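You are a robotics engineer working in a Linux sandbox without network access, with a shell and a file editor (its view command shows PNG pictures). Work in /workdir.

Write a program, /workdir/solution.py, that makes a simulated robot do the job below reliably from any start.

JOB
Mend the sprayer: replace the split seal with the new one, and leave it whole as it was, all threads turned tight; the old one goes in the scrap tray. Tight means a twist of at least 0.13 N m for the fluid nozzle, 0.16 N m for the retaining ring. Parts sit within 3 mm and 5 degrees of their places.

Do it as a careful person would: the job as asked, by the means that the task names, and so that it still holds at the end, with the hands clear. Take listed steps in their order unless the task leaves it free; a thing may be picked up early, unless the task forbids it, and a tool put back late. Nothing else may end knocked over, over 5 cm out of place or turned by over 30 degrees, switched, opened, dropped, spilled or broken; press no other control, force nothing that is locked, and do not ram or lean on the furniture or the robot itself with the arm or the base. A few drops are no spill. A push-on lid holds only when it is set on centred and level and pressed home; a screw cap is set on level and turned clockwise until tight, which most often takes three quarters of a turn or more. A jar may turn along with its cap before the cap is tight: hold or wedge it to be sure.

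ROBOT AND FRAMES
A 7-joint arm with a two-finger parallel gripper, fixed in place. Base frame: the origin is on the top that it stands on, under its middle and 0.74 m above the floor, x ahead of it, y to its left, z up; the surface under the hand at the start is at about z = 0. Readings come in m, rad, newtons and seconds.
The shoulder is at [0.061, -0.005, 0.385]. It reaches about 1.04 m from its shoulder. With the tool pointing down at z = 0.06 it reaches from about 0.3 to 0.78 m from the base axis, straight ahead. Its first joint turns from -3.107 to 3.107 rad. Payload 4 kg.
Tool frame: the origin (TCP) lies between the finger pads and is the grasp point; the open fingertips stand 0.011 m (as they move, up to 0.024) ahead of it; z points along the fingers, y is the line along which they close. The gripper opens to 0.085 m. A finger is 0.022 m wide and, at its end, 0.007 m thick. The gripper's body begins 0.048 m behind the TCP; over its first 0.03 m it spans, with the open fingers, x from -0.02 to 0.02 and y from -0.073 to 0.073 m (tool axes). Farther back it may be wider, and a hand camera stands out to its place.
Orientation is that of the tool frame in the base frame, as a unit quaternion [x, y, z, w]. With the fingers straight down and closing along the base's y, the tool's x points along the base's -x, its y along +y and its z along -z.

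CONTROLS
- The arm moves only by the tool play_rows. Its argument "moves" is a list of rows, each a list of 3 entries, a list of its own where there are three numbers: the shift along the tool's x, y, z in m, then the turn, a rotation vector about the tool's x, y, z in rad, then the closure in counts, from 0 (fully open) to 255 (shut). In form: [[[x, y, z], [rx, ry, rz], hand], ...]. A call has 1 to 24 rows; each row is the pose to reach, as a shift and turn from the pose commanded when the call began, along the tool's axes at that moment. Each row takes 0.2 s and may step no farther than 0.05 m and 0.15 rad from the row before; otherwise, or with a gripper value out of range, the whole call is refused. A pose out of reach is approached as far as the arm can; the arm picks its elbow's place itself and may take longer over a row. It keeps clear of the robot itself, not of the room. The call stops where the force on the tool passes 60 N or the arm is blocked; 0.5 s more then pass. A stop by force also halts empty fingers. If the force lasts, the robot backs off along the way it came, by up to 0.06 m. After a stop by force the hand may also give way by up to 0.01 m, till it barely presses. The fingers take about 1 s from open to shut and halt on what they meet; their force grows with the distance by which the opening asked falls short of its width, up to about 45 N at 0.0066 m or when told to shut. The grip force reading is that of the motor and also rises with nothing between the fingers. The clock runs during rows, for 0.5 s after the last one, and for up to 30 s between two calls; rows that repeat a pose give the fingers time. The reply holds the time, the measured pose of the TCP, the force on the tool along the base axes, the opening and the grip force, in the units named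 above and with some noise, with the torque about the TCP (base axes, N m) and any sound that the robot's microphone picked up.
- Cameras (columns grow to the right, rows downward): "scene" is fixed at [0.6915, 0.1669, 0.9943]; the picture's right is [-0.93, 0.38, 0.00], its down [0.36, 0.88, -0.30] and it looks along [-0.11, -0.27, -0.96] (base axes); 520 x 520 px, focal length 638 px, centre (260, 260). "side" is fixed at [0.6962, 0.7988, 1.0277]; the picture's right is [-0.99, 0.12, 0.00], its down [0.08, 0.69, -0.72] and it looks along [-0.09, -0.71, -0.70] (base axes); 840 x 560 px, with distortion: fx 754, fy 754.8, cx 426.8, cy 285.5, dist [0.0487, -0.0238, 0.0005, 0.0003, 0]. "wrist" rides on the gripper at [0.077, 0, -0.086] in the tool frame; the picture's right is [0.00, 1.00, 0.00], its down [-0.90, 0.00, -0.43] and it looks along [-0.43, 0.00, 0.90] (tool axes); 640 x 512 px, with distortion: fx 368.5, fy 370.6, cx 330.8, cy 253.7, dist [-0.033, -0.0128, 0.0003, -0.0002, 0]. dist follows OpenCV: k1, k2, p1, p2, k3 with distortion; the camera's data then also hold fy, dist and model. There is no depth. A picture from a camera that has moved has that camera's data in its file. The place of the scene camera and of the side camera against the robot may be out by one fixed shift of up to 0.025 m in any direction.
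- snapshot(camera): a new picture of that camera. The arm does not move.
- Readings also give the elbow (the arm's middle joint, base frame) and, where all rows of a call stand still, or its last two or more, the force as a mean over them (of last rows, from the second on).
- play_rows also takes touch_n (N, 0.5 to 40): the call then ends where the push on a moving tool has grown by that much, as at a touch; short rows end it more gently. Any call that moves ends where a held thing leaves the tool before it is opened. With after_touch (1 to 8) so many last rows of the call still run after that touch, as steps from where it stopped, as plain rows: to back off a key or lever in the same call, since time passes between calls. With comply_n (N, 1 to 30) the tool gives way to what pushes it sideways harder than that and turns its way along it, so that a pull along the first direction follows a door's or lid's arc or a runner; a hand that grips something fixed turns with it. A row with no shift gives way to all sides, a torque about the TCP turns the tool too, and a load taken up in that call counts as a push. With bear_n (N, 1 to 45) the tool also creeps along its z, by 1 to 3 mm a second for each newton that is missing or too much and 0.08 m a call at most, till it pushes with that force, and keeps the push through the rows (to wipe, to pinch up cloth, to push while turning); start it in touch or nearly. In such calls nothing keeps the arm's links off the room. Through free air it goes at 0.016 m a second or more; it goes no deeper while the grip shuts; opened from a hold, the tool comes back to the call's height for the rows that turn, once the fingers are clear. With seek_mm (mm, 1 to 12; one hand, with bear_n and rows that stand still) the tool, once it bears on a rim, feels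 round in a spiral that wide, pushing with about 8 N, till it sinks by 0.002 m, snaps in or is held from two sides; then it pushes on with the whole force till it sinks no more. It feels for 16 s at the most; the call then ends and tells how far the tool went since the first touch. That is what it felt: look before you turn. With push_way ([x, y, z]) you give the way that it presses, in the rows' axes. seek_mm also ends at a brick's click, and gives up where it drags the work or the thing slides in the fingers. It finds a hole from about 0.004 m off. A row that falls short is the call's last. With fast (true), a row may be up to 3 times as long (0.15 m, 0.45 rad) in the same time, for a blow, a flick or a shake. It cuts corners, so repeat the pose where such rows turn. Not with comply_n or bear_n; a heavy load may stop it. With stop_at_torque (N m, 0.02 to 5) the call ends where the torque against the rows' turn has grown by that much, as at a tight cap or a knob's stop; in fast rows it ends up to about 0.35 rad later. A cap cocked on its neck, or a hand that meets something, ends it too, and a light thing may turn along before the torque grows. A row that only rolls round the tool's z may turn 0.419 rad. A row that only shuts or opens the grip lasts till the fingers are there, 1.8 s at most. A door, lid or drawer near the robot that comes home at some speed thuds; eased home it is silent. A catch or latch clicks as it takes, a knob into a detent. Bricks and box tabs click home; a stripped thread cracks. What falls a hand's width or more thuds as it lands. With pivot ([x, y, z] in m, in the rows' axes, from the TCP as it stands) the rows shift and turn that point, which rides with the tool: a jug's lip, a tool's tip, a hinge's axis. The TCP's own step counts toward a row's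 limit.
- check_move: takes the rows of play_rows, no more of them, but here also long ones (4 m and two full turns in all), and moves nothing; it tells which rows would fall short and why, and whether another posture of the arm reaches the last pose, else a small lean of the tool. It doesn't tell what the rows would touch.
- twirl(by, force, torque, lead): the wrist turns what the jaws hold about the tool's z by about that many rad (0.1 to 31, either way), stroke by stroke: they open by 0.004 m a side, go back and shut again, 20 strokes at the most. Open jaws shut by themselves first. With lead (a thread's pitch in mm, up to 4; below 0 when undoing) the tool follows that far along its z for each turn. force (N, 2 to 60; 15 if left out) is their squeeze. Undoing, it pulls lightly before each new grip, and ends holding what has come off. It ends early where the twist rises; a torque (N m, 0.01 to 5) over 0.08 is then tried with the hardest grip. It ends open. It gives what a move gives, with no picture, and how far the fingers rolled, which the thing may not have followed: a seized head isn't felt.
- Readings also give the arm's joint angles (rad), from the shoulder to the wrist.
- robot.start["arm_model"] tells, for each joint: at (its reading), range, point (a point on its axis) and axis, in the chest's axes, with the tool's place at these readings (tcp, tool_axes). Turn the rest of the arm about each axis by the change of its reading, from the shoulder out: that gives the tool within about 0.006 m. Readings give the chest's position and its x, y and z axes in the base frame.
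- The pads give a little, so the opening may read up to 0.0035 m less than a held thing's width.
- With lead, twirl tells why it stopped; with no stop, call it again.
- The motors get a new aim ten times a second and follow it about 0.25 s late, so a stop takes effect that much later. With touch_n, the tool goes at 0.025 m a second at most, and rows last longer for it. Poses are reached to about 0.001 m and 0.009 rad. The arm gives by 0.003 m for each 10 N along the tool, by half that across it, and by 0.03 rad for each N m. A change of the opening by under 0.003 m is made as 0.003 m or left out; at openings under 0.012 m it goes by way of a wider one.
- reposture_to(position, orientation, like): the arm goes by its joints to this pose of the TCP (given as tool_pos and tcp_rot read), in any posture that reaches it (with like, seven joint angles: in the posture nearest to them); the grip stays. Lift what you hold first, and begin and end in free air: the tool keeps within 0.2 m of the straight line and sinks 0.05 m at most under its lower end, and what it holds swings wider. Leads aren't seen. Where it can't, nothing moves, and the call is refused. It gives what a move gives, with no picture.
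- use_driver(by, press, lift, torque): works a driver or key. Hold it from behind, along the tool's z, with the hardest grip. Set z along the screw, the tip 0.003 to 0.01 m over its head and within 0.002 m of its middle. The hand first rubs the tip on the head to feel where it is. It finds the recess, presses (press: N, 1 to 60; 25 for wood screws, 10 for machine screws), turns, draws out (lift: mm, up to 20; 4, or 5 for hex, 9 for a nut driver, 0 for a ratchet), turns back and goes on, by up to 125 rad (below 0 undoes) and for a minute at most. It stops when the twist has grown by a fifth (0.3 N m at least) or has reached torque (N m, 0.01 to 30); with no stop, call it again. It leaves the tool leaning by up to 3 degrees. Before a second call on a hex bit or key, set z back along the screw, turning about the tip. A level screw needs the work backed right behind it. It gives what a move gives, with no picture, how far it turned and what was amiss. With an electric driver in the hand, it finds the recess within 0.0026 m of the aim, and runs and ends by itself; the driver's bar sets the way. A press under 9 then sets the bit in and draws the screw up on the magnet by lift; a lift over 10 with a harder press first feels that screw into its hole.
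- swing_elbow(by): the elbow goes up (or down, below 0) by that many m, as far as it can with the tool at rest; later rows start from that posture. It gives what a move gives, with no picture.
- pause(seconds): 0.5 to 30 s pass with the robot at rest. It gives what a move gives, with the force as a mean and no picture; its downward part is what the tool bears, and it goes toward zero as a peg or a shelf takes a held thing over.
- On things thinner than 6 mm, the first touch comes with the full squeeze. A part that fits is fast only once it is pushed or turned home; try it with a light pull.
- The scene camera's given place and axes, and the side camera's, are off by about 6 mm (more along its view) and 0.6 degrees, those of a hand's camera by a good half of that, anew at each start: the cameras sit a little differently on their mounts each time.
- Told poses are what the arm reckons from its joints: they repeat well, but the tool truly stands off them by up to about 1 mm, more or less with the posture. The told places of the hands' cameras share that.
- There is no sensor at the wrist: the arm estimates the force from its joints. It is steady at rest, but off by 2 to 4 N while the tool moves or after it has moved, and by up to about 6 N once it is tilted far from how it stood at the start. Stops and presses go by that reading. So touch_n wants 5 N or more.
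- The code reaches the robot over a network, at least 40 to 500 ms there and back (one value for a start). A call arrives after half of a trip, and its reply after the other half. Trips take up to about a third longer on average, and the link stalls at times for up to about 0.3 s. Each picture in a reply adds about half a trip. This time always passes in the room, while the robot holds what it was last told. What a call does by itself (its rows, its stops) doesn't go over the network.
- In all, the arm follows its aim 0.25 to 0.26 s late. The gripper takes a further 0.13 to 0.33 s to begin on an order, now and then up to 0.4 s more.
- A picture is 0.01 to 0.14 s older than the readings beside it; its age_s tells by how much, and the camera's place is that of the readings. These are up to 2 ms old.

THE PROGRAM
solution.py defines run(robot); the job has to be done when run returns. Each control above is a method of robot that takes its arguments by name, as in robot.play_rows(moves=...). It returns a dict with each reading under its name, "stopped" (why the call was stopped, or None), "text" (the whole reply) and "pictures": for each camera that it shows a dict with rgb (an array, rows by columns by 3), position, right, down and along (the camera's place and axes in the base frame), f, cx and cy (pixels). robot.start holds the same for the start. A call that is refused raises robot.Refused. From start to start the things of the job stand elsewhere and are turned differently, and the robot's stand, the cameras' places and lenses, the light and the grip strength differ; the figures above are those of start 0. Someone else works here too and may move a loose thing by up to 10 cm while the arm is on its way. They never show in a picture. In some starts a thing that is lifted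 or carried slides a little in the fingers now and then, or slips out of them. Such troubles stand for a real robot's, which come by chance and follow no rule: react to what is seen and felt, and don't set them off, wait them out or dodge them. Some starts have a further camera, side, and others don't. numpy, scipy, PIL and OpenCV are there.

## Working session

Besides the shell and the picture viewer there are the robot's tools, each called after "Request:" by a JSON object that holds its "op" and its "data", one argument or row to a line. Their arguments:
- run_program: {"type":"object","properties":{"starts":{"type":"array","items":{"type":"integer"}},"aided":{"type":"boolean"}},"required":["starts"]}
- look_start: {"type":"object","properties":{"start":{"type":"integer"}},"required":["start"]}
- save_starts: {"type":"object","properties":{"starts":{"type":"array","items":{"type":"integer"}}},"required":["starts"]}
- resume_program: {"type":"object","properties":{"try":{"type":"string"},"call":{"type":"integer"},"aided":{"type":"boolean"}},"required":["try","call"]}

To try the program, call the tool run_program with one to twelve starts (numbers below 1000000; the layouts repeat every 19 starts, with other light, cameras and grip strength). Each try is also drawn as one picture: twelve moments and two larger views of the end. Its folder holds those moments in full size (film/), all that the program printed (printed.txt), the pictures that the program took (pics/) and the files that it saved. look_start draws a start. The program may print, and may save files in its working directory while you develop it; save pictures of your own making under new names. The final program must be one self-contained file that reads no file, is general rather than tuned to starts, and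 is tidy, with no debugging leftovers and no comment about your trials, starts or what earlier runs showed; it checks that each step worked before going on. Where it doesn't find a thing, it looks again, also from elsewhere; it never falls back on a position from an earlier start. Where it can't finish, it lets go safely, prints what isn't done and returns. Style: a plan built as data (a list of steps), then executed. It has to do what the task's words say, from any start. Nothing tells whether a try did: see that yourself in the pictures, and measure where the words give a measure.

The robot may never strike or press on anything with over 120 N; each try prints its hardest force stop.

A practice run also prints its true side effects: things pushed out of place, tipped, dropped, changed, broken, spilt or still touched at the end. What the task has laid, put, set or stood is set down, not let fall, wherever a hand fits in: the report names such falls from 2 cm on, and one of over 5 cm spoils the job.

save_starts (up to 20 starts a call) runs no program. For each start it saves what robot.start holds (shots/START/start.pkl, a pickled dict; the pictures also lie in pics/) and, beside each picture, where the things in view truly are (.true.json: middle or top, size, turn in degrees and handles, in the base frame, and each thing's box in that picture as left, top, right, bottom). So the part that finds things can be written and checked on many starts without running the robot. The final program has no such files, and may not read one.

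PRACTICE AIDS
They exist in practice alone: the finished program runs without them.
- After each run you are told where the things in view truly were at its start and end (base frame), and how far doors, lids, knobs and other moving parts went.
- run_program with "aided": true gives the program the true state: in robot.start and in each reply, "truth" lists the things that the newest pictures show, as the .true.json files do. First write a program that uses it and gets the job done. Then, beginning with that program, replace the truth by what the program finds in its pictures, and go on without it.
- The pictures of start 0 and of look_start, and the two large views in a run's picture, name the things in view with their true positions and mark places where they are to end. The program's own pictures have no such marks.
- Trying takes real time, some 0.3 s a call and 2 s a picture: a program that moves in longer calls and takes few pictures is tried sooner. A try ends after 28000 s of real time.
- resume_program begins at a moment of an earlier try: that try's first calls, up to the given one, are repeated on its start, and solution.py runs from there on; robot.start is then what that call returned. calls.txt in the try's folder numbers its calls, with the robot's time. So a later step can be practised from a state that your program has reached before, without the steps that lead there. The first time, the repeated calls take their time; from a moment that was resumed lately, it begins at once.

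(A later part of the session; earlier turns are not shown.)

```bash
cd /workdir; grep -v '  \. ' runs/015_start0/log.txt | cut -c1-230 | grep -v is_seen | head -120
```

```text
   0.0 #0 STEP find the gun
  10.4 #5 gun_sightings  -> [S([ 0.6126 -0.0929  0.    ] 0.70)] 
  14.6 #8 gun_sightings  -> [S([ 0.6189 -0.0867  0.    ] 0.65)] 
  50.9 #32 GUN [ 0.6183 -0.0878  0.0003] 135.16260095302738 0.6968757776684266 ([0.619, -0.088, 0.13], 135.0, 0)
  50.9 #32 STEP find the new seal
  50.9 #33 loose_sightings   new seal -> [] ([0.656, -0.217, 0.004], -150.0, 0)
  50.9 #34 loose_sightings   new seal -> [] ([0.656, -0.217, 0.004], -150.0, 0)
  54.7 #35    | out of reach, approached as far as the arm can: row 1
  59.0 #38 loose_sightings   new seal -> [S([ 0.6553 -0.2164  0.0003] 0.78)] ([0.656, -0.217, 0.004], -150.0, 0)
  65.8 #42 inspect  new seal [ 0.6553 -0.2164  0.0003] -> P([ 0.6561 -0.2174  0.0258] h-0.610 l0.00) ([0.656, -0.217, 0.004], -150.0, 0)
  65.8 #42 STEP find the scrap tray
  65.8 #43 tray_sightings  0.0003 -> [S([0.3852 0.0584 0.0043] 1.01)] 
  75.2 #48 tray_sightings  0.0003 -> [S([0.3876 0.0649 0.0043] 1.02)] 
  75.2 #48 STEP take off the retaining ring
  90.7 #57 grip  retaining ring P([ 0.6183 -0.0878  0.1228] h-0.156 l0.00) -> True ([0.619, -0.088, 0.107], 135.0, 0)
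 150.3 #79 free_spot  retaining ring 0.0000 -> [[0.68   0.04   0.0003], P([0.68   0.04   0.0333] h0.064 l0.00)] ([0.618, -0.088, 0.179], -162.0, 1)
 153.1 #80    | out of reach, approached as far as the arm can: row 1
 166.8 #85 set_down  P([0.68   0.04   0.0333] h0.064 l0.00) -> None 
 166.8 #86 STEP take off the air cap
 172.1 #89    | out of reach, approached as far as the arm can: row 1
 183.6 #97 grip  air cap P([ 0.6183 -0.0878  0.1425] h-0.156 l0.00) -> True ([0.619, -0.088, 0.13], 134.0, 0)
 186.9 #99 free_spot  air cap 0.0000 -> [[0.62   0.12   0.0003], P([0.62   0.12   0.0278] h0.211 l0.00)] ([0.619, -0.087, 0.183], 134.0, 0)
 188.3 #100    | out of reach, approached as far as the arm can: row 1
 199.8 #105 set_down  P([0.62   0.12   0.0278] h0.211 l0.00) -> None 
 199.8 #106 STEP take off the fluid nozzle
 215.2 #116 grip  fluid nozzle P([ 0.6183 -0.0878  0.1413] h-0.156 l0.00) -> True ([0.619, -0.088, 0.126], 135.0, 0)
 271.6 #138 free_spot  fluid nozzle 0.0000 -> [[0.52   0.16   0.0003], P([0.52   0.16   0.0263] h0.335 l0.00)] ([0.619, -0.088, 0.126], 135.0, 0)
 274.1 #139    | out of reach, approached as far as the arm can: row 1
 287.5 #144 set_down  P([0.52   0.16   0.0263] h0.335 l0.00) -> None 
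 287.5 #145 MOVED fluid nozzle [ 0.619 -0.088  0.126] [0.52  0.16  0.011] 0
 287.5 #145 STEP take off the air baffle
 292.2 #148    | out of reach, approached as far as the arm can: row 1
 304.8 #156 grip  air baffle P([ 0.6183 -0.0878  0.1325] h-0.156 l0.00) -> True None
 308.3 #158 free_spot  air baffle 0.0000 -> [[0.62   0.22   0.0003], P([0.62   0.22   0.0263] h0.374 l0.00)] None
 309.7 #159    | out of reach, approached as far as the arm can: row 1
 321.7 #164 set_down  P([0.62   0.22   0.0263] h0.374 l0.00) -> None 
 321.7 #165 STEP put the split seal in the scrap tray
 338.0 #175 grip  split seal P([ 0.6183 -0.0878  0.1238] h-0.156 l0.00) -> True None
 345.4 #180 tray_sightings  0.0003 -> [S([0.3849 0.0625 0.0043] 1.02)] 
 354.5 #184 set_down  P([0.3876 0.0649 0.0298] h0.196 l0.00) -> None 
 354.5 #185 STEP put on the new seal
 363.6 #190 inspect  new seal [ 0.6561 -0.2174  0.0003] -> P([ 0.6559 -0.2172  0.0258] h-0.612 l0.00) ([0.656, -0.217, 0.004], -150.0, 0)
 373.4 #196 grip  new seal P([ 0.6559 -0.2172  0.0258] h-0.612 l0.00) -> True ([0.656, -0.218, 0.004], -150.0, 0)
 373.4 #197 offset_in_hand  new seal [ 0.0003 -0.0002  0.025 ] -> [ 0.0013 -0.      0.025 ] ([0.656, -0.218, 0.004], -150.0, 0)
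 377.1 #199    | out of reach, approached as far as the arm can: row 1
 380.3 #202 offset_in_hand  new seal [ 0.0013 -0.      0.025 ] -> [0.0013 0.     0.025 ] ([0.617, -0.087, 0.14], -124.0, 0)
 396.1 #208    | the tool went since the first touch: [0.0014, 0.0001, 0.0] | stopped in row 4: it sank and bears again, or is held from two sides; the commanded pose is now the measured one
 397.6 #209 mount  new seal -> None ([0.619, -0.088, 0.102], -124.0, 0)
 414.2 #218 height_on_gun  new seal -> -0.0006 ([0.619, -0.088, 0.102], -124.0, 0)
 414.2 #218 STEP put on the air baffle
 422.1 #223 inspect  air baffle [0.6216 0.221  0.0003] -> P([0.6216 0.2211 0.0263] h0.375 l0.00) ([0.622, 0.221, 0.005], 165.0, 0)
 431.1 #228 grip  air baffle P([0.6216 0.2211 0.0263] h0.375 l0.00) -> True ([0.622, 0.221, 0.005], 165.0, 0)
 431.1 #229 offset_in_hand  air baffle [0.0001 0.0001 0.0259] -> [ 0.0004 -0.      0.0259] ([0.622, 0.221, 0.005], 165.0, 0)
 437.9 #233 offset_in_hand  air baffle [ 0.0004 -0.      0.0259] -> [ 0.0004 -0.      0.0259] ([0.617, -0.088, 0.141], 135.0, 0)
 446.5 #238 mount  air baffle -> None ([0.618, -0.088, 0.111], 135.0, 0)
 463.5 #247 height_on_gun  air baffle -> -0.0000 ([0.618, -0.088, 0.111], 134.0, 0)
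 463.5 #247 STEP screw on the fluid nozzle
 468.5 #250    | out of reach, approached as far as the arm can: row 1
 473.2 #253 inspect  fluid nozzle [0.52   0.1599 0.0003] -> P([0.5198 0.1599 0.0263] h0.335 l0.00) ([0.52, 0.16, 0.011], 84.0, 0)
 482.7 #259 grip  fluid nozzle P([0.5198 0.1599 0.0263] h0.335 l0.00) -> True ([0.52, 0.161, 0.011], 84.0, 0)
 482.7 #260 offset_in_hand  fluid nozzle [0.0002 0.0009 0.0265] -> [0.0007 0.     0.0265] ([0.52, 0.161, 0.011], 84.0, 0)
 486.5 #262    | out of reach, approached as far as the arm can: row 1
 490.5 #265 offset_in_hand  fluid nozzle [0.0007 0.     0.0265] -> [ 0.0007 -0.0001  0.0265] ([0.618, -0.087, 0.146], 56.0, 0)
 497.4 #270 mount  fluid nozzle -> None ([0.619, -0.088, 0.13], 57.0, 0)
 550.2 #291    | out of reach, approached as far as the arm can: row 1
 561.2 #297 height_on_gun  fluid nozzle -> 0.0004 ([0.619, -0.088, 0.126], 132.0, 0)
 561.2 #297 STEP tighten the fluid nozzle
 564.8 #299    | out of reach, approached as far as the arm can: row 1
 578.7 #307 grip  fluid nozzle P([ 0.6183 -0.0878  0.1416] h-0.156 l0.00) -> True ([0.619, -0.088, 0.126], 132.0, 0)
 602.9 #308    | fingers rolled: 1.606 | strokes: 4 | stopped: the twist at the wrist rose to the torque asked for
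 627.0 #322    | out of reach, approached as far as the arm can: row 1
 638.0 #328 height_on_gun  fluid nozzle -> 0.0002 ([0.619, -0.088, 0.126], 91.0, 0)
 638.0 #328 STEP put on the air cap
 642.9 #331    | out of reach, approached as far as the arm can: row 1
 647.8 #334 inspect  air cap [0.6212 0.1207 0.0003] -> P([0.6211 0.1207 0.0278] h0.212 l0.00) ([0.621, 0.12, 0.016], 156.0, 0)
 657.3 #340 grip  air cap P([0.6211 0.1207 0.0278] h0.212 l0.00) -> True ([0.621, 0.121, 0.016], 155.0, 0)
 657.3 #341 offset_in_hand  air cap [-0.0007  0.0002  0.0276] -> [-0.0001  0.      0.0276] ([0.621, 0.121, 0.016], 155.0, 0)
 663.3 #345 offset_in_hand  air cap [-0.0001  0.      0.0276] -> [-0.     -0.      0.0276] ([0.618, -0.087, 0.164], 134.0, 0)
 672.5 #350 mount  air cap -> None ([0.618, -0.088, 0.131], 134.0, 0)
 678.2 #354    | out of reach, approached as far as the arm can: row 1
 690.2 #360 height_on_gun  air cap -> -0.0001 ([0.619, -0.088, 0.13], 134.0, 0)
 690.2 #360 STEP set the cap's horns along the gun
 700.0 #366 cap_error  -> -0.0290 ([0.619, -0.088, 0.13], 134.0, 0)
 705.6 #369    | out of reach, approached as far as the arm can: row 1
 737.7 #390 cap_error  -> 0.0146 ([0.619, -0.088, 0.13], 135.0, 0)
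 737.7 #390 STEP screw on the retaining ring
 742.3 #393    | out of reach, approached as far as the arm can: row 1
 747.4 #396 inspect  retaining ring [0.6792 0.0407 0.0003] -> P([0.6791 0.0405 0.0333] h0.066 l0.00) ([0.68, 0.04, 0.017], 67.0, 0)
 757.4 #402 grip  retaining ring P([0.6791 0.0405 0.0333] h0.066 l0.00) -> True ([0.68, 0.041, 0.017], 67.0, 0)
 757.4 #403 offset_in_hand  retaining ring [-0.0003 -0.      0.0334] -> [ 0.0005 -0.      0.0334] ([0.68, 0.041, 0.017], 67.0, 0)
 763.2 #407 offset_in_hand  retaining ring [ 0.0005 -0.      0.0334] -> [0.0009 0.0002 0.0334] ([0.619, -0.087, 0.175], 54.0, 0)
 776.2 #413 mount  retaining ring -> None ([0.619, -0.088, 0.111], 54.0, 0)
 830.3 #434    | out of reach, approached as far as the arm can: row 1
 841.3 #440 height_on_gun  retaining ring -> 0.0012 ([0.619, -0.088, 0.107], 131.0, 0)
 841.3 #440 STEP tighten the retaining ring
 844.9 #442    | out of reach, approached as far as the arm can: row 1
 859.6 #450 grip  retaining ring P([ 0.6183 -0.0878  0.1231] h-0.156 l0.00) -> True ([0.619, -0.088, 0.107], 131.0, 0)
 874.9 #451    | fingers rolled: 1.239 | strokes: 3 | stopped: the twist at the wrist rose to the torque asked for
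 897.3 #465    | out of reach, approached as far as the arm can: row 1
 908.3 #471 height_on_gun  retaining ring -> 0.0012 ([0.619, -0.088, 0.107], 82.0, 0)
 908.3 #471 STEP check the cap
 918.0 #477 cap_error  -> 0.0146 ([0.618, -0.088, 0.13], 135.0, 0)
 918.0 #477 STEP take the hand away
 922.8 #480 PRINT The sprayer is mended.
 922.8 #480 END new seal ([0.619, -0.088, 0.102], -124.0, 0)
 922.8 #480 END air cap ([0.618, -0.088, 0.13], 135.0, 0)
 922.8 #480 END retaining ring ([0.619, -0.088, 0.107], 82.0, 0)
 922.8 #480 END gun scrap ([0.391, 0.065, 0.004], 144.0, None)
 922.8 #480 END gun leaflet ([0.428, -0.281, 0.133], 123.0, 0)
 922.8 #480 END fluid nozzle ([0.619, -0.088, 0.126], 91.0, 0)
 922.8 #480 END scrap tray ([0.391, 0.065, 0.013], 144.0, 0)
 922.8 #480 END air baffle ([0.619, -0.087, 0.11], 134.0, 0)
 922.8 #480 END split seal ([0.39, 0.066, 0.008], 154.0, 0)
```

```bash
cd /workdir && for s in 7 8 13 16; do echo == $s; grep -E 'offset_in_hand|SLID|MOVED|PRINT' runs/015_start$s/log.txt | cut -c1-200; done
```

```text
== 7
 180.7 #87 SLID retaining ring [-2.   1.  -0.6] 0 [0.34  0.558 0.063]
 314.6 #151 MOVED fluid nozzle [0.225 0.5   0.126] [0.08  0.46  0.011] 0
 410.3 #206 offset_in_hand  new seal [-0.0104  0.0001  0.0267] -> [-0.0107 -0.0002  0.0265] ([0.137, 0.83, 0.004], 10.0, 0)
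 445.2 #225 offset_in_hand  new seal [0.0004 0.0005 0.0253] -> [ 0.0001 -0.0001  0.0253] ([0.381, 0.359, 0.004], -27.0, 0)
 451.9 #229 offset_in_hand  new seal [ 0.0001 -0.0001  0.0253] -> [-0.0018 -0.0003  0.0253] ([0.225, 0.499, 0.143], -3.0, 0)
 451.9 #229 PRINT Setback (put on the new seal): the new seal has slid in the fingers
 483.5 #248 offset_in_hand  new seal [ 0.0007 -0.0003  0.0258] -> [ 0.001  -0.0001  0.0258] ([0.081, 0.36, 0.004], 11.0, 0)
 490.5 #252 offset_in_hand  new seal [ 0.001  -0.0001  0.0258] -> [ 0.001  -0.0002  0.0258] ([0.224, 0.499, 0.14], -3.0, 0)
 536.9 #277 offset_in_hand  air baffle [-0.0005 -0.      0.0265] -> [-0.0001 -0.      0.0265] ([0.382, 0.46, 0.005], -107.0, 0)
 543.4 #281 offset_in_hand  air baffle [-0.0001 -0.      0.0265] -> [-0.0001 -0.0001  0.0265] ([0.226, 0.499, 0.141], -91.0, 1)
 586.8 #305 offset_in_hand  fluid nozzle [0.     0.0001 0.0267] -> [ 0.002  -0.0026  0.0267] ([0.08, 0.46, 0.011], -151.0, 0)
 593.4 #309 offset_in_hand  fluid nozzle [ 0.002  -0.0026  0.0267] -> [ 0.0021 -0.0024  0.0267] ([0.224, 0.498, 0.147], -167.0, 0)
 727.0 #352 PRINT Setback (tighten the fluid nozzle): the fluid nozzle doesn't get tight
 813.4 #395 offset_in_hand  air cap [-0.0003 -0.0003  0.0278] -> [ 0.0002 -0.0001  0.0278] ([0.101, 0.559, 0.016], -78.0, 0)
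 819.5 #399 offset_in_hand  air cap [ 0.0002 -0.0001  0.0278] -> [ 0.0001 -0.0002  0.0278] ([0.225, 0.5, 0.165], -91.0, 0)
 879.5 #432 offset_in_hand  retaining ring [-0.0001 -0.0002  0.0333] -> [ 0.0004 -0.0001  0.0333] ([0.34, 0.559, 0.017], -175.0, 0)
 887.1 #437 offset_in_hand  retaining ring [ 0.0004 -0.0001  0.0333] -> [ 0.0009 -0.0001  0.0333] ([0.226, 0.5, 0.175], -166.0, 0)
1052.8 #509 PRINT The sprayer is mended.
== 8
 260.1 #143 MOVED fluid nozzle [0.583 0.018 0.126] [ 0.661 -0.141  0.011] 0
 336.1 #194 offset_in_hand  new seal [0.01   0.0003 0.0264] -> [0.0102 0.0001 0.0263] ([0.621, -0.047, 0.004], 29.0, 0)
 366.8 #214 offset_in_hand  new seal [-0.001  -0.0007  0.0256] -> [-0.0005 -0.      0.0256] ([0.501, 0.261, 0.004], 138.0, 0)
 372.4 #218 offset_in_hand  new seal [-0.0005 -0.      0.0256] -> [-0.0004 -0.0001  0.0256] ([0.584, 0.019, 0.14], 110.0, 0)
 413.2 #245 offset_in_hand  air baffle [-0.0004  0.0001  0.0262] -> [ 0.0001 -0.0001  0.0262] ([0.581, 0.22, 0.005], 157.0, 0)
 418.7 #249 offset_in_hand  air baffle [ 0.0001 -0.0001  0.0262] -> [ 0.0002 -0.0003  0.0262] ([0.583, 0.018, 0.14], 136.0, 0)
 459.1 #276 offset_in_hand  fluid nozzle [-0.0001  0.0002  0.0271] -> [ 0.0036 -0.003   0.0271] ([0.661, -0.141, 0.011], 45.0, 0)
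 465.3 #281 offset_in_hand  fluid nozzle [ 0.0036 -0.003   0.0271] -> [-0.0005 -0.      0.0271] ([0.579, 0.018, 0.147], 60.0, 0)
 465.3 #281 PRINT Setback (screw on the fluid nozzle): the fluid nozzle has slid in the fingers
 492.0 #301 offset_in_hand  fluid nozzle [-0.0004 -0.      0.026 ] -> [0.0021 0.0025 0.026 ] ([0.68, -0.08, 0.011], 50.0, 0)
 497.9 #306 offset_in_hand  fluid nozzle [0.0021 0.0025 0.026 ] -> [-0.0008  0.      0.0259] ([0.581, 0.017, 0.147], 60.0, 0)
 497.9 #306 PRINT Setback (screw on the fluid nozzle): the fluid nozzle has slid in the fingers
 524.1 #325 offset_in_hand  fluid nozzle [0.0003 0.0002 0.0255] -> [ 0.002  -0.0024  0.0254] ([0.68, -0.081, 0.011], 51.0, 0)
 530.0 #330 offset_in_hand  fluid nozzle [ 0.002  -0.0024  0.0254] -> [-0.0002  0.      0.0254] ([0.581, 0.017, 0.146], 60.0, 0)
 530.0 #330 PRINT Setback (screw on the fluid nozzle): the fluid nozzle has slid in the fingers
 556.7 #349 offset_in_hand  fluid nozzle [-0.0001 -0.0001  0.0257] -> [ 0.0017 -0.0024  0.0257] ([0.681, -0.08, 0.011], 51.0, 0)
 561.9 #353 offset_in_hand  fluid nozzle [ 0.0017 -0.0024  0.0257] -> [-0.0004 -0.0001  0.0256] ([0.582, 0.017, 0.147], 60.0, 1)
 561.9 #353 PRINT Setback (screw on the fluid nozzle): the fluid nozzle has slid in the fingers
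 580.0 #364 PRINT Not done: screw on the fluid nozzle; tighten the fluid nozzle; put on the air cap; set the cap's horns along the gun; screw on the retaining ring; tighten the retaining ring; check t
== 13
 289.1 #146 MOVED fluid nozzle [0.513 0.089 0.126] [0.621 0.181 0.011] 0
 379.5 #198 offset_in_hand  new seal [-0.0005 -0.0002  0.0252] -> [-0.0006 -0.0001  0.0252] ([0.701, -0.251, 0.004], 70.0, 0)
 388.1 #203 offset_in_hand  new seal [-0.0006 -0.0001  0.0252] -> [-0.0007 -0.      0.0252] ([0.513, 0.088, 0.14], 118.0, 0)
 437.4 #232 offset_in_hand  air baffle [ 0.0008 -0.0002  0.0256] -> [ 0.0003 -0.0001  0.0256] ([0.659, 0.101, 0.005], 133.0, 0)
 443.3 #236 offset_in_hand  air baffle [ 0.0003 -0.0001  0.0256] -> [ 0.0003 -0.0001  0.0256] ([0.514, 0.089, 0.14], 135.0, 1)
 491.6 #265 offset_in_hand  fluid nozzle [-0.0005 -0.0008  0.0263] -> [-0.0012 -0.      0.0263] ([0.622, 0.18, 0.011], 63.0, 0)
 494.2 #266 PRINT Setback (screw on the fluid nozzle): stopped in row 8: the held thing left the tool; the commanded pose is now the measured one
 560.1 #306 offset_in_hand  fluid nozzle [-0.001  -0.0001  0.0292] -> [-0.0032 -0.0017  0.0292] ([0.623, 0.167, 0.009], -25.0, 135)
 582.8 #320 PRINT Setback (screw on the fluid nozzle): the fingers missed the fluid nozzle
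 602.1 #334 offset_in_hand  fluid nozzle [0.0003 0.0003 0.0263] -> [0.0032 0.002  0.0263] ([0.616, 0.17, 0.008], -73.0, 127)
 608.0 #338 offset_in_hand  fluid nozzle [0.0032 0.002  0.0263] -> [0.0033 0.0008 0.0263] ([0.516, 0.086, 0.144], -79.0, 127)
 608.0 #338 PRINT Setback (screw on the fluid nozzle): the fluid nozzle has slid in the fingers
 638.0 #357 offset_in_hand  fluid nozzle [0.0001 0.0005 0.0262] -> [0.0034 0.0017 0.0262] ([0.625, 0.18, 0.008], -72.0, 127)
 643.9 #361 offset_in_hand  fluid nozzle [0.0034 0.0017 0.0262] -> [0.0038 0.0002 0.0262] ([0.515, 0.087, 0.144], -78.0, 127)
 643.9 #361 PRINT Setback (screw on the fluid nozzle): the fluid nozzle has slid in the fingers
 648.7 #364 SLID fluid nozzle [-35.7 -71.4  86.7] 0 [0.569 0.236 0.011]
 648.7 #364 PRINT Setback (clear the hand): stopped in row 4: the held thing left the tool; the commanded pose is now the measured one
 656.0 #368 PRINT Not done: screw on the fluid nozzle; tighten the fluid nozzle; put on the air cap; set the cap's horns along the gun; screw on the retaining ring; tighten the retaining ring; check t
== 16
 257.2 #142 MOVED fluid nozzle [0.325 0.35  0.126] [0.359 0.22  0.011] 0
 334.9 #194 offset_in_hand  new seal [ 0.0038 -0.0008  0.0261] -> [0.0035 0.     0.0262] ([0.3, -0.03, 0.004], 100.0, 0)
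 359.7 #212 offset_in_hand  new seal [ 0.0001 -0.0004  0.0259] -> [ 0.     -0.      0.0259] ([0.439, 0.178, 0.004], 133.0, 0)
 366.2 #217 offset_in_hand  new seal [ 0.     -0.      0.0259] -> [0.     0.     0.0259] ([0.326, 0.349, 0.141], 160.0, 1)
 407.3 #244 offset_in_hand  air baffle [-0.0003 -0.0012  0.0268] -> [0.0001 0.     0.0268] ([0.461, 0.48, 0.005], 88.0, 0)
 412.6 #248 offset_in_hand  air baffle [0.0001 0.     0.0268] -> [0.0001 0.     0.0268] ([0.326, 0.349, 0.14], 91.0, 0)
 449.7 #274 offset_in_hand  fluid nozzle [0.0003 0.0001 0.0257] -> [0.0026 0.0025 0.0257] ([0.359, 0.22, 0.011], -50.0, 0)
 456.1 #278 offset_in_hand  fluid nozzle [0.0026 0.0025 0.0257] -> [0.0002 0.     0.0257] ([0.325, 0.347, 0.147], 26.0, 0)
 456.1 #278 PRINT Setback (screw on the fluid nozzle): the fluid nozzle has slid in the fingers
 483.3 #297 offset_in_hand  fluid nozzle [-0.0007 -0.0001  0.0266] -> [-0.0011 -0.0001  0.0266] ([0.361, 0.22, 0.011], -35.0, 0)
 489.3 #301 offset_in_hand  fluid nozzle [-0.0011 -0.0001  0.0266] -> [-0.001  -0.0001  0.0266] ([0.325, 0.35, 0.147], 26.0, 1)
 626.9 #376 offset_in_hand  air cap [-0.0009  0.0002  0.0282] -> [-0.0002 -0.0001  0.0282] ([0.461, 0.381, 0.016], 82.0, 0)
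 631.7 #380 offset_in_hand  air cap [-0.0002 -0.0001  0.0282] -> [-0.0003 -0.0001  0.0282] ([0.326, 0.35, 0.165], 92.0, 0)
 715.1 #437 offset_in_hand  retaining ring [0.0004 0.0003 0.033 ] -> [ 0.0008 -0.      0.033 ] ([0.44, 0.28, 0.017], -3.0, 0)
 720.0 #441 offset_in_hand  retaining ring [ 0.0008 -0.      0.033 ] -> [ 0.0009 -0.      0.033 ] ([0.326, 0.349, 0.174], 14.0, 0)
 851.8 #505 PRINT Setback (tighten the retaining ring): the retaining ring doesn't sit on its seat
 923.2 #546 PRINT The sprayer is mended.
```

```bash
cd /workdir && grep -A62 'STEP take off the retaining' runs/015_start0/log.txt | cut -c1-200 | grep -v is_seen | head -48; echo; grep -A22 'STEP tighten the fluid' runs/015_start0/log.txt | cut -c1-220; echo; for s in 0 7 16; do grep -B1 -A13 'twirl' runs/015_start$s/log.txt | grep -E 'twirl|pause|stop_at|\|' | cut -c1-230; done
```

```text
  75.2 #48 STEP take off the retaining ring
  77.2 #49   . play_ 1  [0.3856, 0.0589, 0.3401] F [1.4, 2.8, -1.1] Tz 0.0 w 0.0652 j [-0.075, -0.009] 
  80.0 #50   . play_ 10  [0.6193, -0.0882, 0.1956] F [0.2, 1.0, -0.6] Tz 0.0 w 0.0652 j [0.054, 0.037] 
  81.3 #51   . play_ 3  [0.6181, -0.087, 0.1649] F [0.0, 1.0, -0.5] Tz 0.02 w 0.0652 j [0.052, 0.037] 
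  84.1 #52   . play_ 10 {'touch_n': 6} [0.6188, -0.0875, 0.1232] F [0.4, -0.8, -0.4] Tz 0.14 w 0.0652 j [0.051, 0.04] 
  85.2 #53   . play_ 2  [0.6176, -0.088, 0.1227] F [1.1, 0.5, 0.5] Tz 0.1 w 0.0652 j [0.047, 0.049] 
  86.4 #54   . play_ 2  [0.6189, -0.0874, 0.1225] F [0.0, 1.1, -1.3] Tz 0.06 w 0.0652 j [0.051, 0.04] 
  87.5 #55   . play_ 2  [0.6175, -0.0884, 0.1235] F [1.3, 1.3, -1.6] Tz 0.03 w 0.0652 j [0.051, 0.042] 
  88.7 #56   . play_ 2  [0.6192, -0.0874, 0.1221] F [1.6, 0.3, -0.4] Tz 0.09 w 0.0652 j [0.056, 0.033] 
  90.7 #57   . play_ 1  [0.6186, -0.0881, 0.1227] F [-1.1, 0.1, -1.1] Tz -0.01 w 0.0444 j [0.058, 0.033] 
  90.7 #57 grip  retaining ring P([ 0.6183 -0.0878  0.1228] h-0.156 l0.00) -> True ([0.619, -0.088, 0.107], 135.0, 0)
  92.1 #58   . play_ 1  [0.6189, -0.087, 0.1228] F [1.3, 0.6, -0.7] Tz 0.0 w 0.0532 j [0.058, 0.031] 
  94.9 #59   . play_ 7  [0.6194, -0.087, 0.1222] F [1.6, 0.9, -0.9] Tz -0.06 w 0.0532 j [0.96, -1.869] 
  96.0 #60   . play_ 2  [0.6178, -0.0886, 0.1232] F [1.6, 1.4, -1.5] Tz -0.05 w 0.0532 j [0.951, -1.854] 
  98.1 #61   . play_ 1  [0.6179, -0.0888, 0.1234] F [0.1, -2.4, -0.3] Tz -0.02 w 0.0448 j [0.953, -1.855] 
 102.8 #62   . play_ 13  [0.6176, -0.087, 0.1242] F [0.8, 2.4, 0.6] Tz 0.05 w 0.0444 j [-0.993, 1.843] 
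 104.2 #63   . play_ 1  [0.6175, -0.0881, 0.1243] F [-0.9, 1.2, -1.9] Tz 0.01 w 0.0532 j [-0.991, 1.845] 
 108.9 #64   . play_ 13  [0.6187, -0.0878, 0.1246] F [-0.8, 1.2, 0.1] Tz 0.04 w 0.0532 j [0.958, -1.859] 
 110.1 #65   . play_ 2  [0.6171, -0.0876, 0.124] F [-0.4, 1.2, 0.1] Tz 0.0 w 0.0532 j [0.953, -1.854] 
 112.1 #66   . play_ 1  [0.6179, -0.0889, 0.1245] F [2.7, -1.0, 0.3] Tz -0.06 w 0.0444 j [0.955, -1.854] 
 116.9 #67   . play_ 13  [0.618, -0.0875, 0.1258] F [2.0, 0.7, 0.6] Tz -0.05 w 0.0444 j [-0.993, 1.843] 
 118.2 #68   . play_ 1  [0.6174, -0.0885, 0.1244] F [0.2, 2.4, 0.3] Tz -0.11 w 0.0532 j [-0.988, 1.848] 
 123.7 #69   . play_ 13  [0.6168, -0.0893, 0.1244] F [-0.1, 0.5, 0.3] Tz 0.02 w 0.0532 j [0.955, -1.852] 
 125.6 #70   . play_ 2  [0.6191, -0.0866, 0.1261] F [1.7, 1.1, -1.8] Tz -0.17 w 0.0532 j [0.956, -1.869] 
 127.7 #71   . play_ 1  [0.6198, -0.0878, 0.1264] F [3.3, -1.6, -0.1] Tz -0.13 w 0.0448 j [0.958, -1.873] 
 132.5 #72   . play_ 13  [0.6193, -0.0888, 0.1274] F [-0.5, -2.0, -1.5] Tz -0.03 w 0.0448 j [-0.939, 1.866] 
 134.0 #73   . play_ 1  [0.6184, -0.0867, 0.1264] F [0.5, 0.2, 1.4] Tz -0.02 w 0.0528 j [-0.939, 1.862] 
 138.8 #74   . play_ 13  [0.6192, -0.0866, 0.1278] F [1.6, 1.1, 0.0] Tz -0.01 w 0.0528 j [0.906, -1.899] 
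 140.0 #75   . play_ 2  [0.6177, -0.0878, 0.1261] F [1.9, 2.1, 1.0] Tz -0.06 w 0.0528 j [0.899, -1.883] 
 142.0 #76   . play_ 1  [0.618, -0.0885, 0.1262] F [3.1, -0.3, 1.9] Tz -0.08 w 0.0448 j [0.901, -1.885] 
 146.8 #77   . play_ 13  [0.6179, -0.0876, 0.1272] F [1.9, 1.5, 0.7] Tz -0.11 w 0.0448 j [-0.888, 1.902] 
 148.8 #78   . play_ 6 {'touch_n': 10} [0.618, -0.0876, 0.1391] F [0.6, -0.8, -0.2] Tz 0.05 w 0.0448 j [-0.897, 1.908] 
 150.3 #79   . play_ 4  [0.618, -0.0877, 0.1947] F [0.0, 3.0, -2.0] Tz -0.05 w 0.0448 j [-0.932, 1.953] 
 150.3 #79 free_spot  retaining ring 0.0000 -> [[0.68   0.04   0.0003], P([0.68   0.04   0.0333] h0.064 l0.00)] ([0.618, -0.088, 0.179], -162.0, 1)
 153.1 #80   . swing 0 {'by': 0.3} [0.618, -0.0878, 0.1948] F [0.3, 0.8, 0.0] Tz 0.04 w 0.0448 j [-0.042, 2.473] 
 153.1 #80    | out of reach, approached as far as the arm can: row 1
 157.6 #81   . play_ 19  [0.6798, 0.0402, 0.1947] F [2.2, -0.8, -0.8] Tz -0.03 w 0.0448 j [0.513, 0.271] 
 159.6 #82   . play_ 6  [0.6795, 0.0393, 0.0792] F [0.4, 0.8, -1.6] Tz 0.11 w 0.0448 j [0.475, 0.323] 
 164.1 #83   . play_ 19 {'touch_n': 6} [0.6807, 0.0402, 0.0322] F [1.1, 0.0, -0.8] Tz 0.09 w 0.0448 j [0.452, 0.318] stopped in row 19: the force on the tool changed by as much as was asked; the comma
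 165.5 #84   . play_ 1  [0.6808, 0.0402, 0.0321] F [1.4, 0.1, -1.2] Tz 0.09 w 0.0657 j [0.452, 0.318] 
 166.8 #85   . play_ 3  [0.68, 0.04, 0.0783] F [0.4, 0.4, -1.3] Tz -0.13 w 0.0657 j [0.459, 0.311] 
 166.8 #85 set_down  P([0.68   0.04   0.0333] h0.064 l0.00) -> None 
 166.8 #86 STEP take off the air cap
 168.8 #87   . play_ 1  [0.68, 0.0401, 0.078] F [0.4, 0.4, -1.3] Tz -0.12 w 0.0476 j [0.459, 0.311] 
 170.8 #88   . play_ 6  [0.6799, 0.0404, 0.196] F [0.7, 2.8, 0.1] Tz -0.04 w 0.0476 j [0.517, 0.265] 
 172.1 #89   . swing 0 {'by': 0.3} [0.6796, 0.0403, 0.1954] F [0.9, 1.6, 0.6] Tz 0.12 w 0.0476 j [0.41, 0.211] 
 172.1 #89    | out of reach, approached as far as the arm can: row 1
 174.0 #90   . play_ 5  [0.6176, -0.088, 0.1944] F [1.9, 2.5, 0.1] Tz 0.01 w 0.0476 j [0.433, 0.283] 

 561.2 #297 STEP tighten the fluid nozzle
 562.8 #298   . play_ 2  [0.6188, -0.0879, 0.1952] F [-0.1, 0.8, 0.5] Tz -0.06 w 0.0853 j [-0.73, 1.134] 
 564.8 #299   . swing 0 {'by': 0.3} [0.6189, -0.0877, 0.1951] F [0.6, -0.6, 0.9] Tz -0.03 w 0.0853 j [-0.164, 1.473] 
 564.8 #299    | out of reach, approached as far as the arm can: row 1
 568.4 #300   . play_ 14  [0.6181, -0.0882, 0.195] F [-0.5, 0.4, 0.5] Tz -0.07 w 0.0853 j [0.225, 0.143] 
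 569.7 #301   . play_ 3  [0.6183, -0.0877, 0.1655] F [0.1, 1.3, 0.0] Tz -0.04 w 0.0853 j [0.216, 0.148] 
 571.7 #302   . play_ 6 {'touch_n': 6} [0.618, -0.0876, 0.1409] F [1.5, 3.0, -0.9] Tz 0.19 w 0.0853 j [0.208, 0.154] 
 572.9 #303   . play_ 2  [0.6181, -0.0878, 0.1422] F [0.8, 1.6, -0.7] Tz 0.03 w 0.0853 j [0.204, 0.154] 
 574.0 #304   . play_ 2  [0.6191, -0.0883, 0.141] F [1.0, 0.4, 0.4] Tz -0.04 w 0.0853 j [0.208, 0.154] 
 575.2 #305   . play_ 2  [0.6182, -0.0874, 0.1421] F [0.7, -1.4, 0.6] Tz -0.1 w 0.0853 j [0.202, 0.161] 
 576.3 #306   . play_ 2  [0.6175, -0.0879, 0.1408] F [-0.3, 2.1, 0.3] Tz 0.02 w 0.0853 j [0.208, 0.15] 
 578.7 #307   . play_ 1  [0.6175, -0.0882, 0.1409] F [0.3, 1.2, 0.5] Tz -0.02 w 0.0188 j [0.208, 0.15] 
 578.7 #307 grip  fluid nozzle P([ 0.6183 -0.0878  0.1416] h-0.156 l0.00) -> True ([0.619, -0.088, 0.126], 132.0, 0)
 602.9 #308   . twirl 0 {'by': 8, 'force': 20, 'lead': 1.25, 'torque': 0.25} [0.619, -0.0883, 0.14] F [0.0, 0.0, 0.4] Tz -0.1 w 0.0288 j [0.679, -1.581] the twist at the wrist rose to the torque asked for
 602.9 #308    | fingers rolled: 1.606 | strokes: 4 | stopped: the twist at the wrist rose to the torque asked for
 607.0 #309   . play_ 17  [0.6177, -0.0882, 0.1406] F [-3.1, -0.8, 0.4] Tz -0.06 w 0.0183 j [0.166, 0.122] 
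 608.0 #310   . play_ 1  [0.6177, -0.0882, 0.1406] F [-3.1, -0.8, 0.3] Tz -0.07 w 0.0183 j [0.166, 0.122] 
 608.9 #311   . play_ 1 {'stop_at_torque': 0.35} [0.6178, -0.0879, 0.1406] F [0.4, -0.1, -0.2] Tz -0.15 w 0.0183 j [0.407, -0.003] 
 610.7 #312   . pause 0 {'seconds': 1} [0.6178, -0.0879, 0.1406] F [0.5, -0.4, -0.8] Tz -0.18 w 0.0183 j [0.407, -0.003] 
 612.2 #313   . play_ 1  [0.6185, -0.0873, 0.1421] F [0.1, 1.7, 2.2] Tz -0.02 w 0.0276 j [0.407, -0.007] 
 614.0 #314   . pause 0 {'seconds': 1} [0.6183, -0.0874, 0.1419] F [0.0, 1.8, 2.2] Tz -0.02 w 0.0276 j [0.407, -0.007] 
 615.5 #315   . play_ 1  [0.618, -0.0879, 0.1418] F [0.1, -0.7, 1.7] Tz 0.04 w 0.0188 j [0.407, -0.005] 
 616.5 #316   . play_ 1 {'stop_at_torque': 0.35} [0.6182, -0.0877, 0.1418] F [-0.4, 0.5, -0.4] Tz 0.04 w 0.0188 j [0.628, -0.155] 

 602.9 #308   . twirl 0 {'by': 8, 'force': 20, 'lead': 1.25, 'torque': 0.25} [0.619, -0.0883, 0.14] F [0.0, 0.0, 0.4] Tz -0.1 w 0.0288 j [0.679, -1.581] the twist at the wrist rose to the torque asked for
 602.9 #308    | fingers rolled: 1.606 | strokes: 4 | stopped: the twist at the wrist rose to the torque asked for
 608.9 #311   . play_ 1 {'stop_at_torque': 0.35} [0.6178, -0.0879, 0.1406] F [0.4, -0.1, -0.2] Tz -0.15 w 0.0183 j [0.407, -0.003] 
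 610.7 #312   . pause 0 {'seconds': 1} [0.6178, -0.0879, 0.1406] F [0.5, -0.4, -0.8] Tz -0.18 w 0.0183 j [0.407, -0.003] 
 614.0 #314   . pause 0 {'seconds': 1} [0.6183, -0.0874, 0.1419] F [0.0, 1.8, 2.2] Tz -0.02 w 0.0276 j [0.407, -0.007] 
 616.5 #316   . play_ 1 {'stop_at_torque': 0.35} [0.6182, -0.0877, 0.1418] F [-0.4, 0.5, -0.4] Tz 0.04 w 0.0188 j [0.628, -0.155] 
 618.3 #317   . pause 0 {'seconds': 1} [0.6182, -0.0877, 0.1418] F [0.5, 1.4, -1.2] Tz 0.0 w 0.0188 j [0.628, -0.155] 
 621.4 #319   . pause 0 {'seconds': 1} [0.6182, -0.0877, 0.1418] F [0.6, 2.0, -1.0] Tz 0.01 w 0.0276 j [0.63, -0.161] 
 874.9 #451   . twirl 0 {'by': 8, 'force': 20, 'lead': 1.5, 'torque': 0.25} [0.6187, -0.0884, 0.1232] F [1.9, 2.0, -0.1] Tz 0.02 w 0.0664 j [0.45, -1.126] the twist at the wrist rose to the torque asked for
 874.9 #451    | fingers rolled: 1.239 | strokes: 3 | stopped: the twist at the wrist rose to the torque asked for
 880.1 #454   . play_ 1 {'stop_at_torque': 0.35} [0.6188, -0.0881, 0.1236] F [-0.8, 0.0, 2.9] Tz 0.05 w 0.0444 j [0.155, -0.178] 
 881.9 #455   . pause 0 {'seconds': 1} [0.6188, -0.0881, 0.1236] F [-0.8, 0.0, 2.8] Tz 0.05 w 0.0444 j [0.155, -0.178] 
 885.0 #457   . pause 0 {'seconds': 1} [0.6186, -0.0882, 0.1233] F [0.4, 1.3, -0.4] Tz 0.06 w 0.0532 j [0.155, -0.178] 
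 888.0 #459   . play_ 1 {'stop_at_torque': 0.35} [0.6188, -0.088, 0.1234] F [-0.1, 1.1, 0.0] Tz 0.05 w 0.0444 j [0.262, -0.398] 
 889.8 #460   . pause 0 {'seconds': 1} [0.6188, -0.088, 0.1234] F [-0.3, 1.3, 0.1] Tz 0.04 w 0.0444 j [0.262, -0.396] 
 892.9 #462   . pause 0 {'seconds': 1} [0.6187, -0.088, 0.1234] F [-0.6, 1.2, 0.0] Tz 0.05 w 0.0532 j [0.262, -0.396] 
 727.0 #352   . twirl 0 {'by': 8, 'force': 20, 'lead': 1.25, 'torque': 0.25} [0.2247, 0.5007, 0.1395] F [-2.3, 0.7, -0.8] Tz -0.07 w 0.0284 j [0.176, -1.564] 
 727.0 #352    | fingers rolled: 7.994 | strokes: 4
 758.6 #363   . twirl 0 {'by': 8, 'force': 20, 'lead': 1.25, 'torque': 0.25} [0.2244, 0.5007, 0.1417] F [-1.3, 0.2, -0.6] Tz -0.16 w 0.0284 j [0.101, -1.206] the twist at the wrist rose to the torque asked for
 758.6 #363    | fingers rolled: 1.222 | strokes: 3 | stopped: the twist at the wrist rose to the torque asked for
 763.8 #366   . play_ 1 {'stop_at_torque': 0.35} [0.2251, 0.5009, 0.1418] F [-1.3, 4.7, 0.6] Tz -0.15 w 0.0188 j [-0.166, -0.419] 
 765.7 #367   . pause 0 {'seconds': 1} [0.2251, 0.5008, 0.1418] F [-1.6, 4.5, 0.6] Tz -0.23 w 0.0188 j [-0.166, -0.421] 
 769.0 #369   . pause 0 {'seconds': 1} [0.2262, 0.5005, 0.1418] F [-1.5, 0.2, 0.8] Tz -0.28 w 0.0276 j [-0.164, -0.424] 
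 772.1 #371   . play_ 1 {'stop_at_torque': 0.35} [0.2248, 0.5006, 0.1418] F [-1.6, 1.1, -0.4] Tz -0.22 w 0.0188 j [-0.084, -0.658] stopped in row 1: the torque grew by the amount asked; the commanded pose is now the measured one
 774.0 #372   . pause 0 {'seconds': 1} [0.2248, 0.5006, 0.1418] F [-1.0, 0.5, -0.5] Tz -0.14 w 0.0188 j [-0.084, -0.658] 
 777.3 #374   . pause 0 {'seconds': 1} [0.2248, 0.5006, 0.1418] F [-0.8, 0.4, -0.6] Tz -0.17 w 0.0276 j [-0.084, -0.658] 
1003.1 #481   . twirl 0 {'by': 8, 'force': 20, 'lead': 1.5, 'torque': 0.25} [0.2248, 0.5004, 0.1234] F [-0.3, 1.9, 0.6] Tz -0.16 w 0.0656 j [0.417, -1.025] the twist at the wrist rose to the torque asked for
1003.1 #481    | fingers rolled: 1.222 | strokes: 3 | stopped: the twist at the wrist rose to the torque asked for
1008.4 #484   . play_ 1 {'stop_at_torque': 0.35} [0.225, 0.5008, 0.1241] F [-2.2, 2.4, 1.1] Tz -0.17 w 0.0444 j [0.138, -0.178] 
1010.3 #485   . pause 0 {'seconds': 1} [0.225, 0.5008, 0.1241] F [-1.9, 1.9, 1.8] Tz -0.18 w 0.0444 j [0.14, -0.182] 
1013.7 #487   . pause 0 {'seconds': 1} [0.2258, 0.4998, 0.1234] F [-0.7, -0.8, -0.5] Tz -0.2 w 0.0532 j [0.14, -0.18] 
1017.0 #489   . play_ 1 {'stop_at_torque': 0.35} [0.2247, 0.5003, 0.1235] F [-3.0, 1.0, -0.2] Tz 0.06 w 0.0444 j [0.209, -0.408] 
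1018.8 #490   . pause 0 {'seconds': 1} [0.2247, 0.5003, 0.1235] F [-2.9, 1.1, -0.3] Tz 0.07 w 0.0444 j [0.209, -0.412] 
1022.1 #492   . pause 0 {'seconds': 1} [0.2257, 0.5001, 0.1235] F [-1.7, 0.6, -0.2] Tz -0.21 w 0.0532 j [0.213, -0.415] 
 580.6 #344   . twirl 0 {'by': 8, 'force': 20, 'lead': 1.25, 'torque': 0.25} [0.3249, 0.3501, 0.1402] F [0.1, 1.6, -0.7] Tz -0.03 w 0.0284 j [0.433, -1.117] the twist at the wrist rose to the torque asked for
 580.6 #344    | fingers rolled: 1.257 | strokes: 3 | stopped: the twist at the wrist rose to the torque asked for
 585.4 #347   . play_ 1 {'stop_at_torque': 0.35} [0.3252, 0.35, 0.1406] F [-2.2, 4.0, -1.0] Tz 0.04 w 0.0189 j [0.079, -0.211] 
 586.9 #348   . pause 0 {'seconds': 1} [0.3252, 0.35, 0.1405] F [-2.2, 3.8, -1.0] Tz 0.01 w 0.0189 j [0.079, -0.209] 
 589.9 #350   . pause 0 {'seconds': 1} [0.3256, 0.3493, 0.1406] F [0.0, 0.5, -1.5] Tz 0.03 w 0.0275 j [0.089, -0.223] 
 592.1 #352   . play_ 1 {'stop_at_torque': 0.35} [0.3251, 0.3501, 0.1407] F [-0.2, 3.9, -1.8] Tz 0.07 w 0.0189 j [0.162, -0.435] 
 593.8 #353   . pause 0 {'seconds': 1} [0.3251, 0.3501, 0.1407] F [-0.2, 4.0, -2.3] Tz 0.01 w 0.0189 j [0.162, -0.436] 
 596.6 #355   . pause 0 {'seconds': 1} [0.3255, 0.3493, 0.1407] F [0.7, 1.8, -1.5] Tz 0.02 w 0.0275 j [0.162, -0.435] 
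 822.2 #485   . twirl 0 {'by': 8, 'force': 20, 'lead': 1.5, 'torque': 0.25} [0.3253, 0.35, 0.1227] F [-0.8, 1.2, -1.1] Tz -0.11 w 0.0656 j [0.457, -0.92] the twist at the wrist rose to the torque asked for
 822.2 #485    | fingers rolled: 1.257 | strokes: 3 | stopped: the twist at the wrist rose to the torque asked for
 826.7 #488   . play_ 1 {'stop_at_torque': 0.35} [0.3256, 0.3503, 0.1225] F [1.1, 5.4, 0.2] Tz 0.02 w 0.0448 j [0.15, -0.126] 
 828.3 #489   . pause 0 {'seconds': 1} [0.3255, 0.3503, 0.1225] F [1.0, 5.3, 0.2] Tz 0.02 w 0.0448 j [0.15, -0.127] 
 831.2 #491   . pause 0 {'seconds': 1} [0.3249, 0.3489, 0.1226] F [0.7, 2.0, -1.0] Tz -0.07 w 0.0537 j [0.152, -0.133] 
 833.9 #493   . play_ 1 {'stop_at_torque': 0.35} [0.3244, 0.3498, 0.1229] F [-3.2, 3.0, -0.9] Tz -0.07 w 0.0448 j [0.248, -0.319] 
 835.4 #494   . pause 0 {'seconds': 1} [0.3244, 0.3498, 0.1229] F [-3.1, 3.1, -1.1] Tz -0.09 w 0.0448 j [0.248, -0.319] 
 838.0 #496   . pause 0 {'seconds': 1} [0.3254, 0.3495, 0.1229] F [-0.2, 2.6, -1.7] Tz -0.14 w 0.0537 j [0.248, -0.318] 
 881.3 #517   . twirl 0 {'by': 8, 'force': 20, 'lead': 1.5, 'torque': 0.25} [0.3247, 0.35, 0.1226] F [-0.3, -0.1, -1.0] Tz -0.06 w 0.0659 j [0.344, -0.106] the twist at the wrist rose to the torque asked for
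 881.3 #517    | fingers rolled: 0.367 | strokes: 2 | stopped: the twist at the wrist rose to the torque asked for
 885.1 #520   . play_ 1 {'stop_at_torque': 0.35} [0.3247, 0.3499, 0.1225] F [-2.0, 3.2, -1.3] Tz -0.34 w 0.0448 j [0.25, 0.108] stopped in row 1: the torque grew by the amount asked; the commanded pose is now the measured one
 886.7 #521   . pause 0 {'seconds': 1} [0.3247, 0.3499, 0.1225] F [-2.0, 2.2, -1.1] Tz -0.39 w 0.0448 j [0.25, 0.108] 
 889.4 #523   . pause 0 {'seconds': 1} [0.3253, 0.35, 0.1225] F [-1.2, 2.7, -1.2] Tz -0.11 w 0.0524 j [0.248, 0.115] 
 892.2 #525   . play_ 1 {'stop_at_torque': 0.35} [0.3252, 0.3502, 0.1228] F [-0.4, 0.7, -1.4] Tz -0.2 w 0.0448 j [0.272, 0.019] stopped in row 1: the torque grew by the amount asked; the commanded pose is now the measured one
 893.8 #526   . pause 0 {'seconds': 1} [0.3252, 0.3502, 0.1228] F [-0.6, 0.7, -1.2] Tz -0.23 w 0.0448 j [0.272, 0.019] 
 896.7 #528   . pause 0 {'seconds': 1} [0.3252, 0.3502, 0.1228] F [-0.8, 0.9, -1.7] Tz 0.05 w 0.0537 j [0.271, 0.026] 
```

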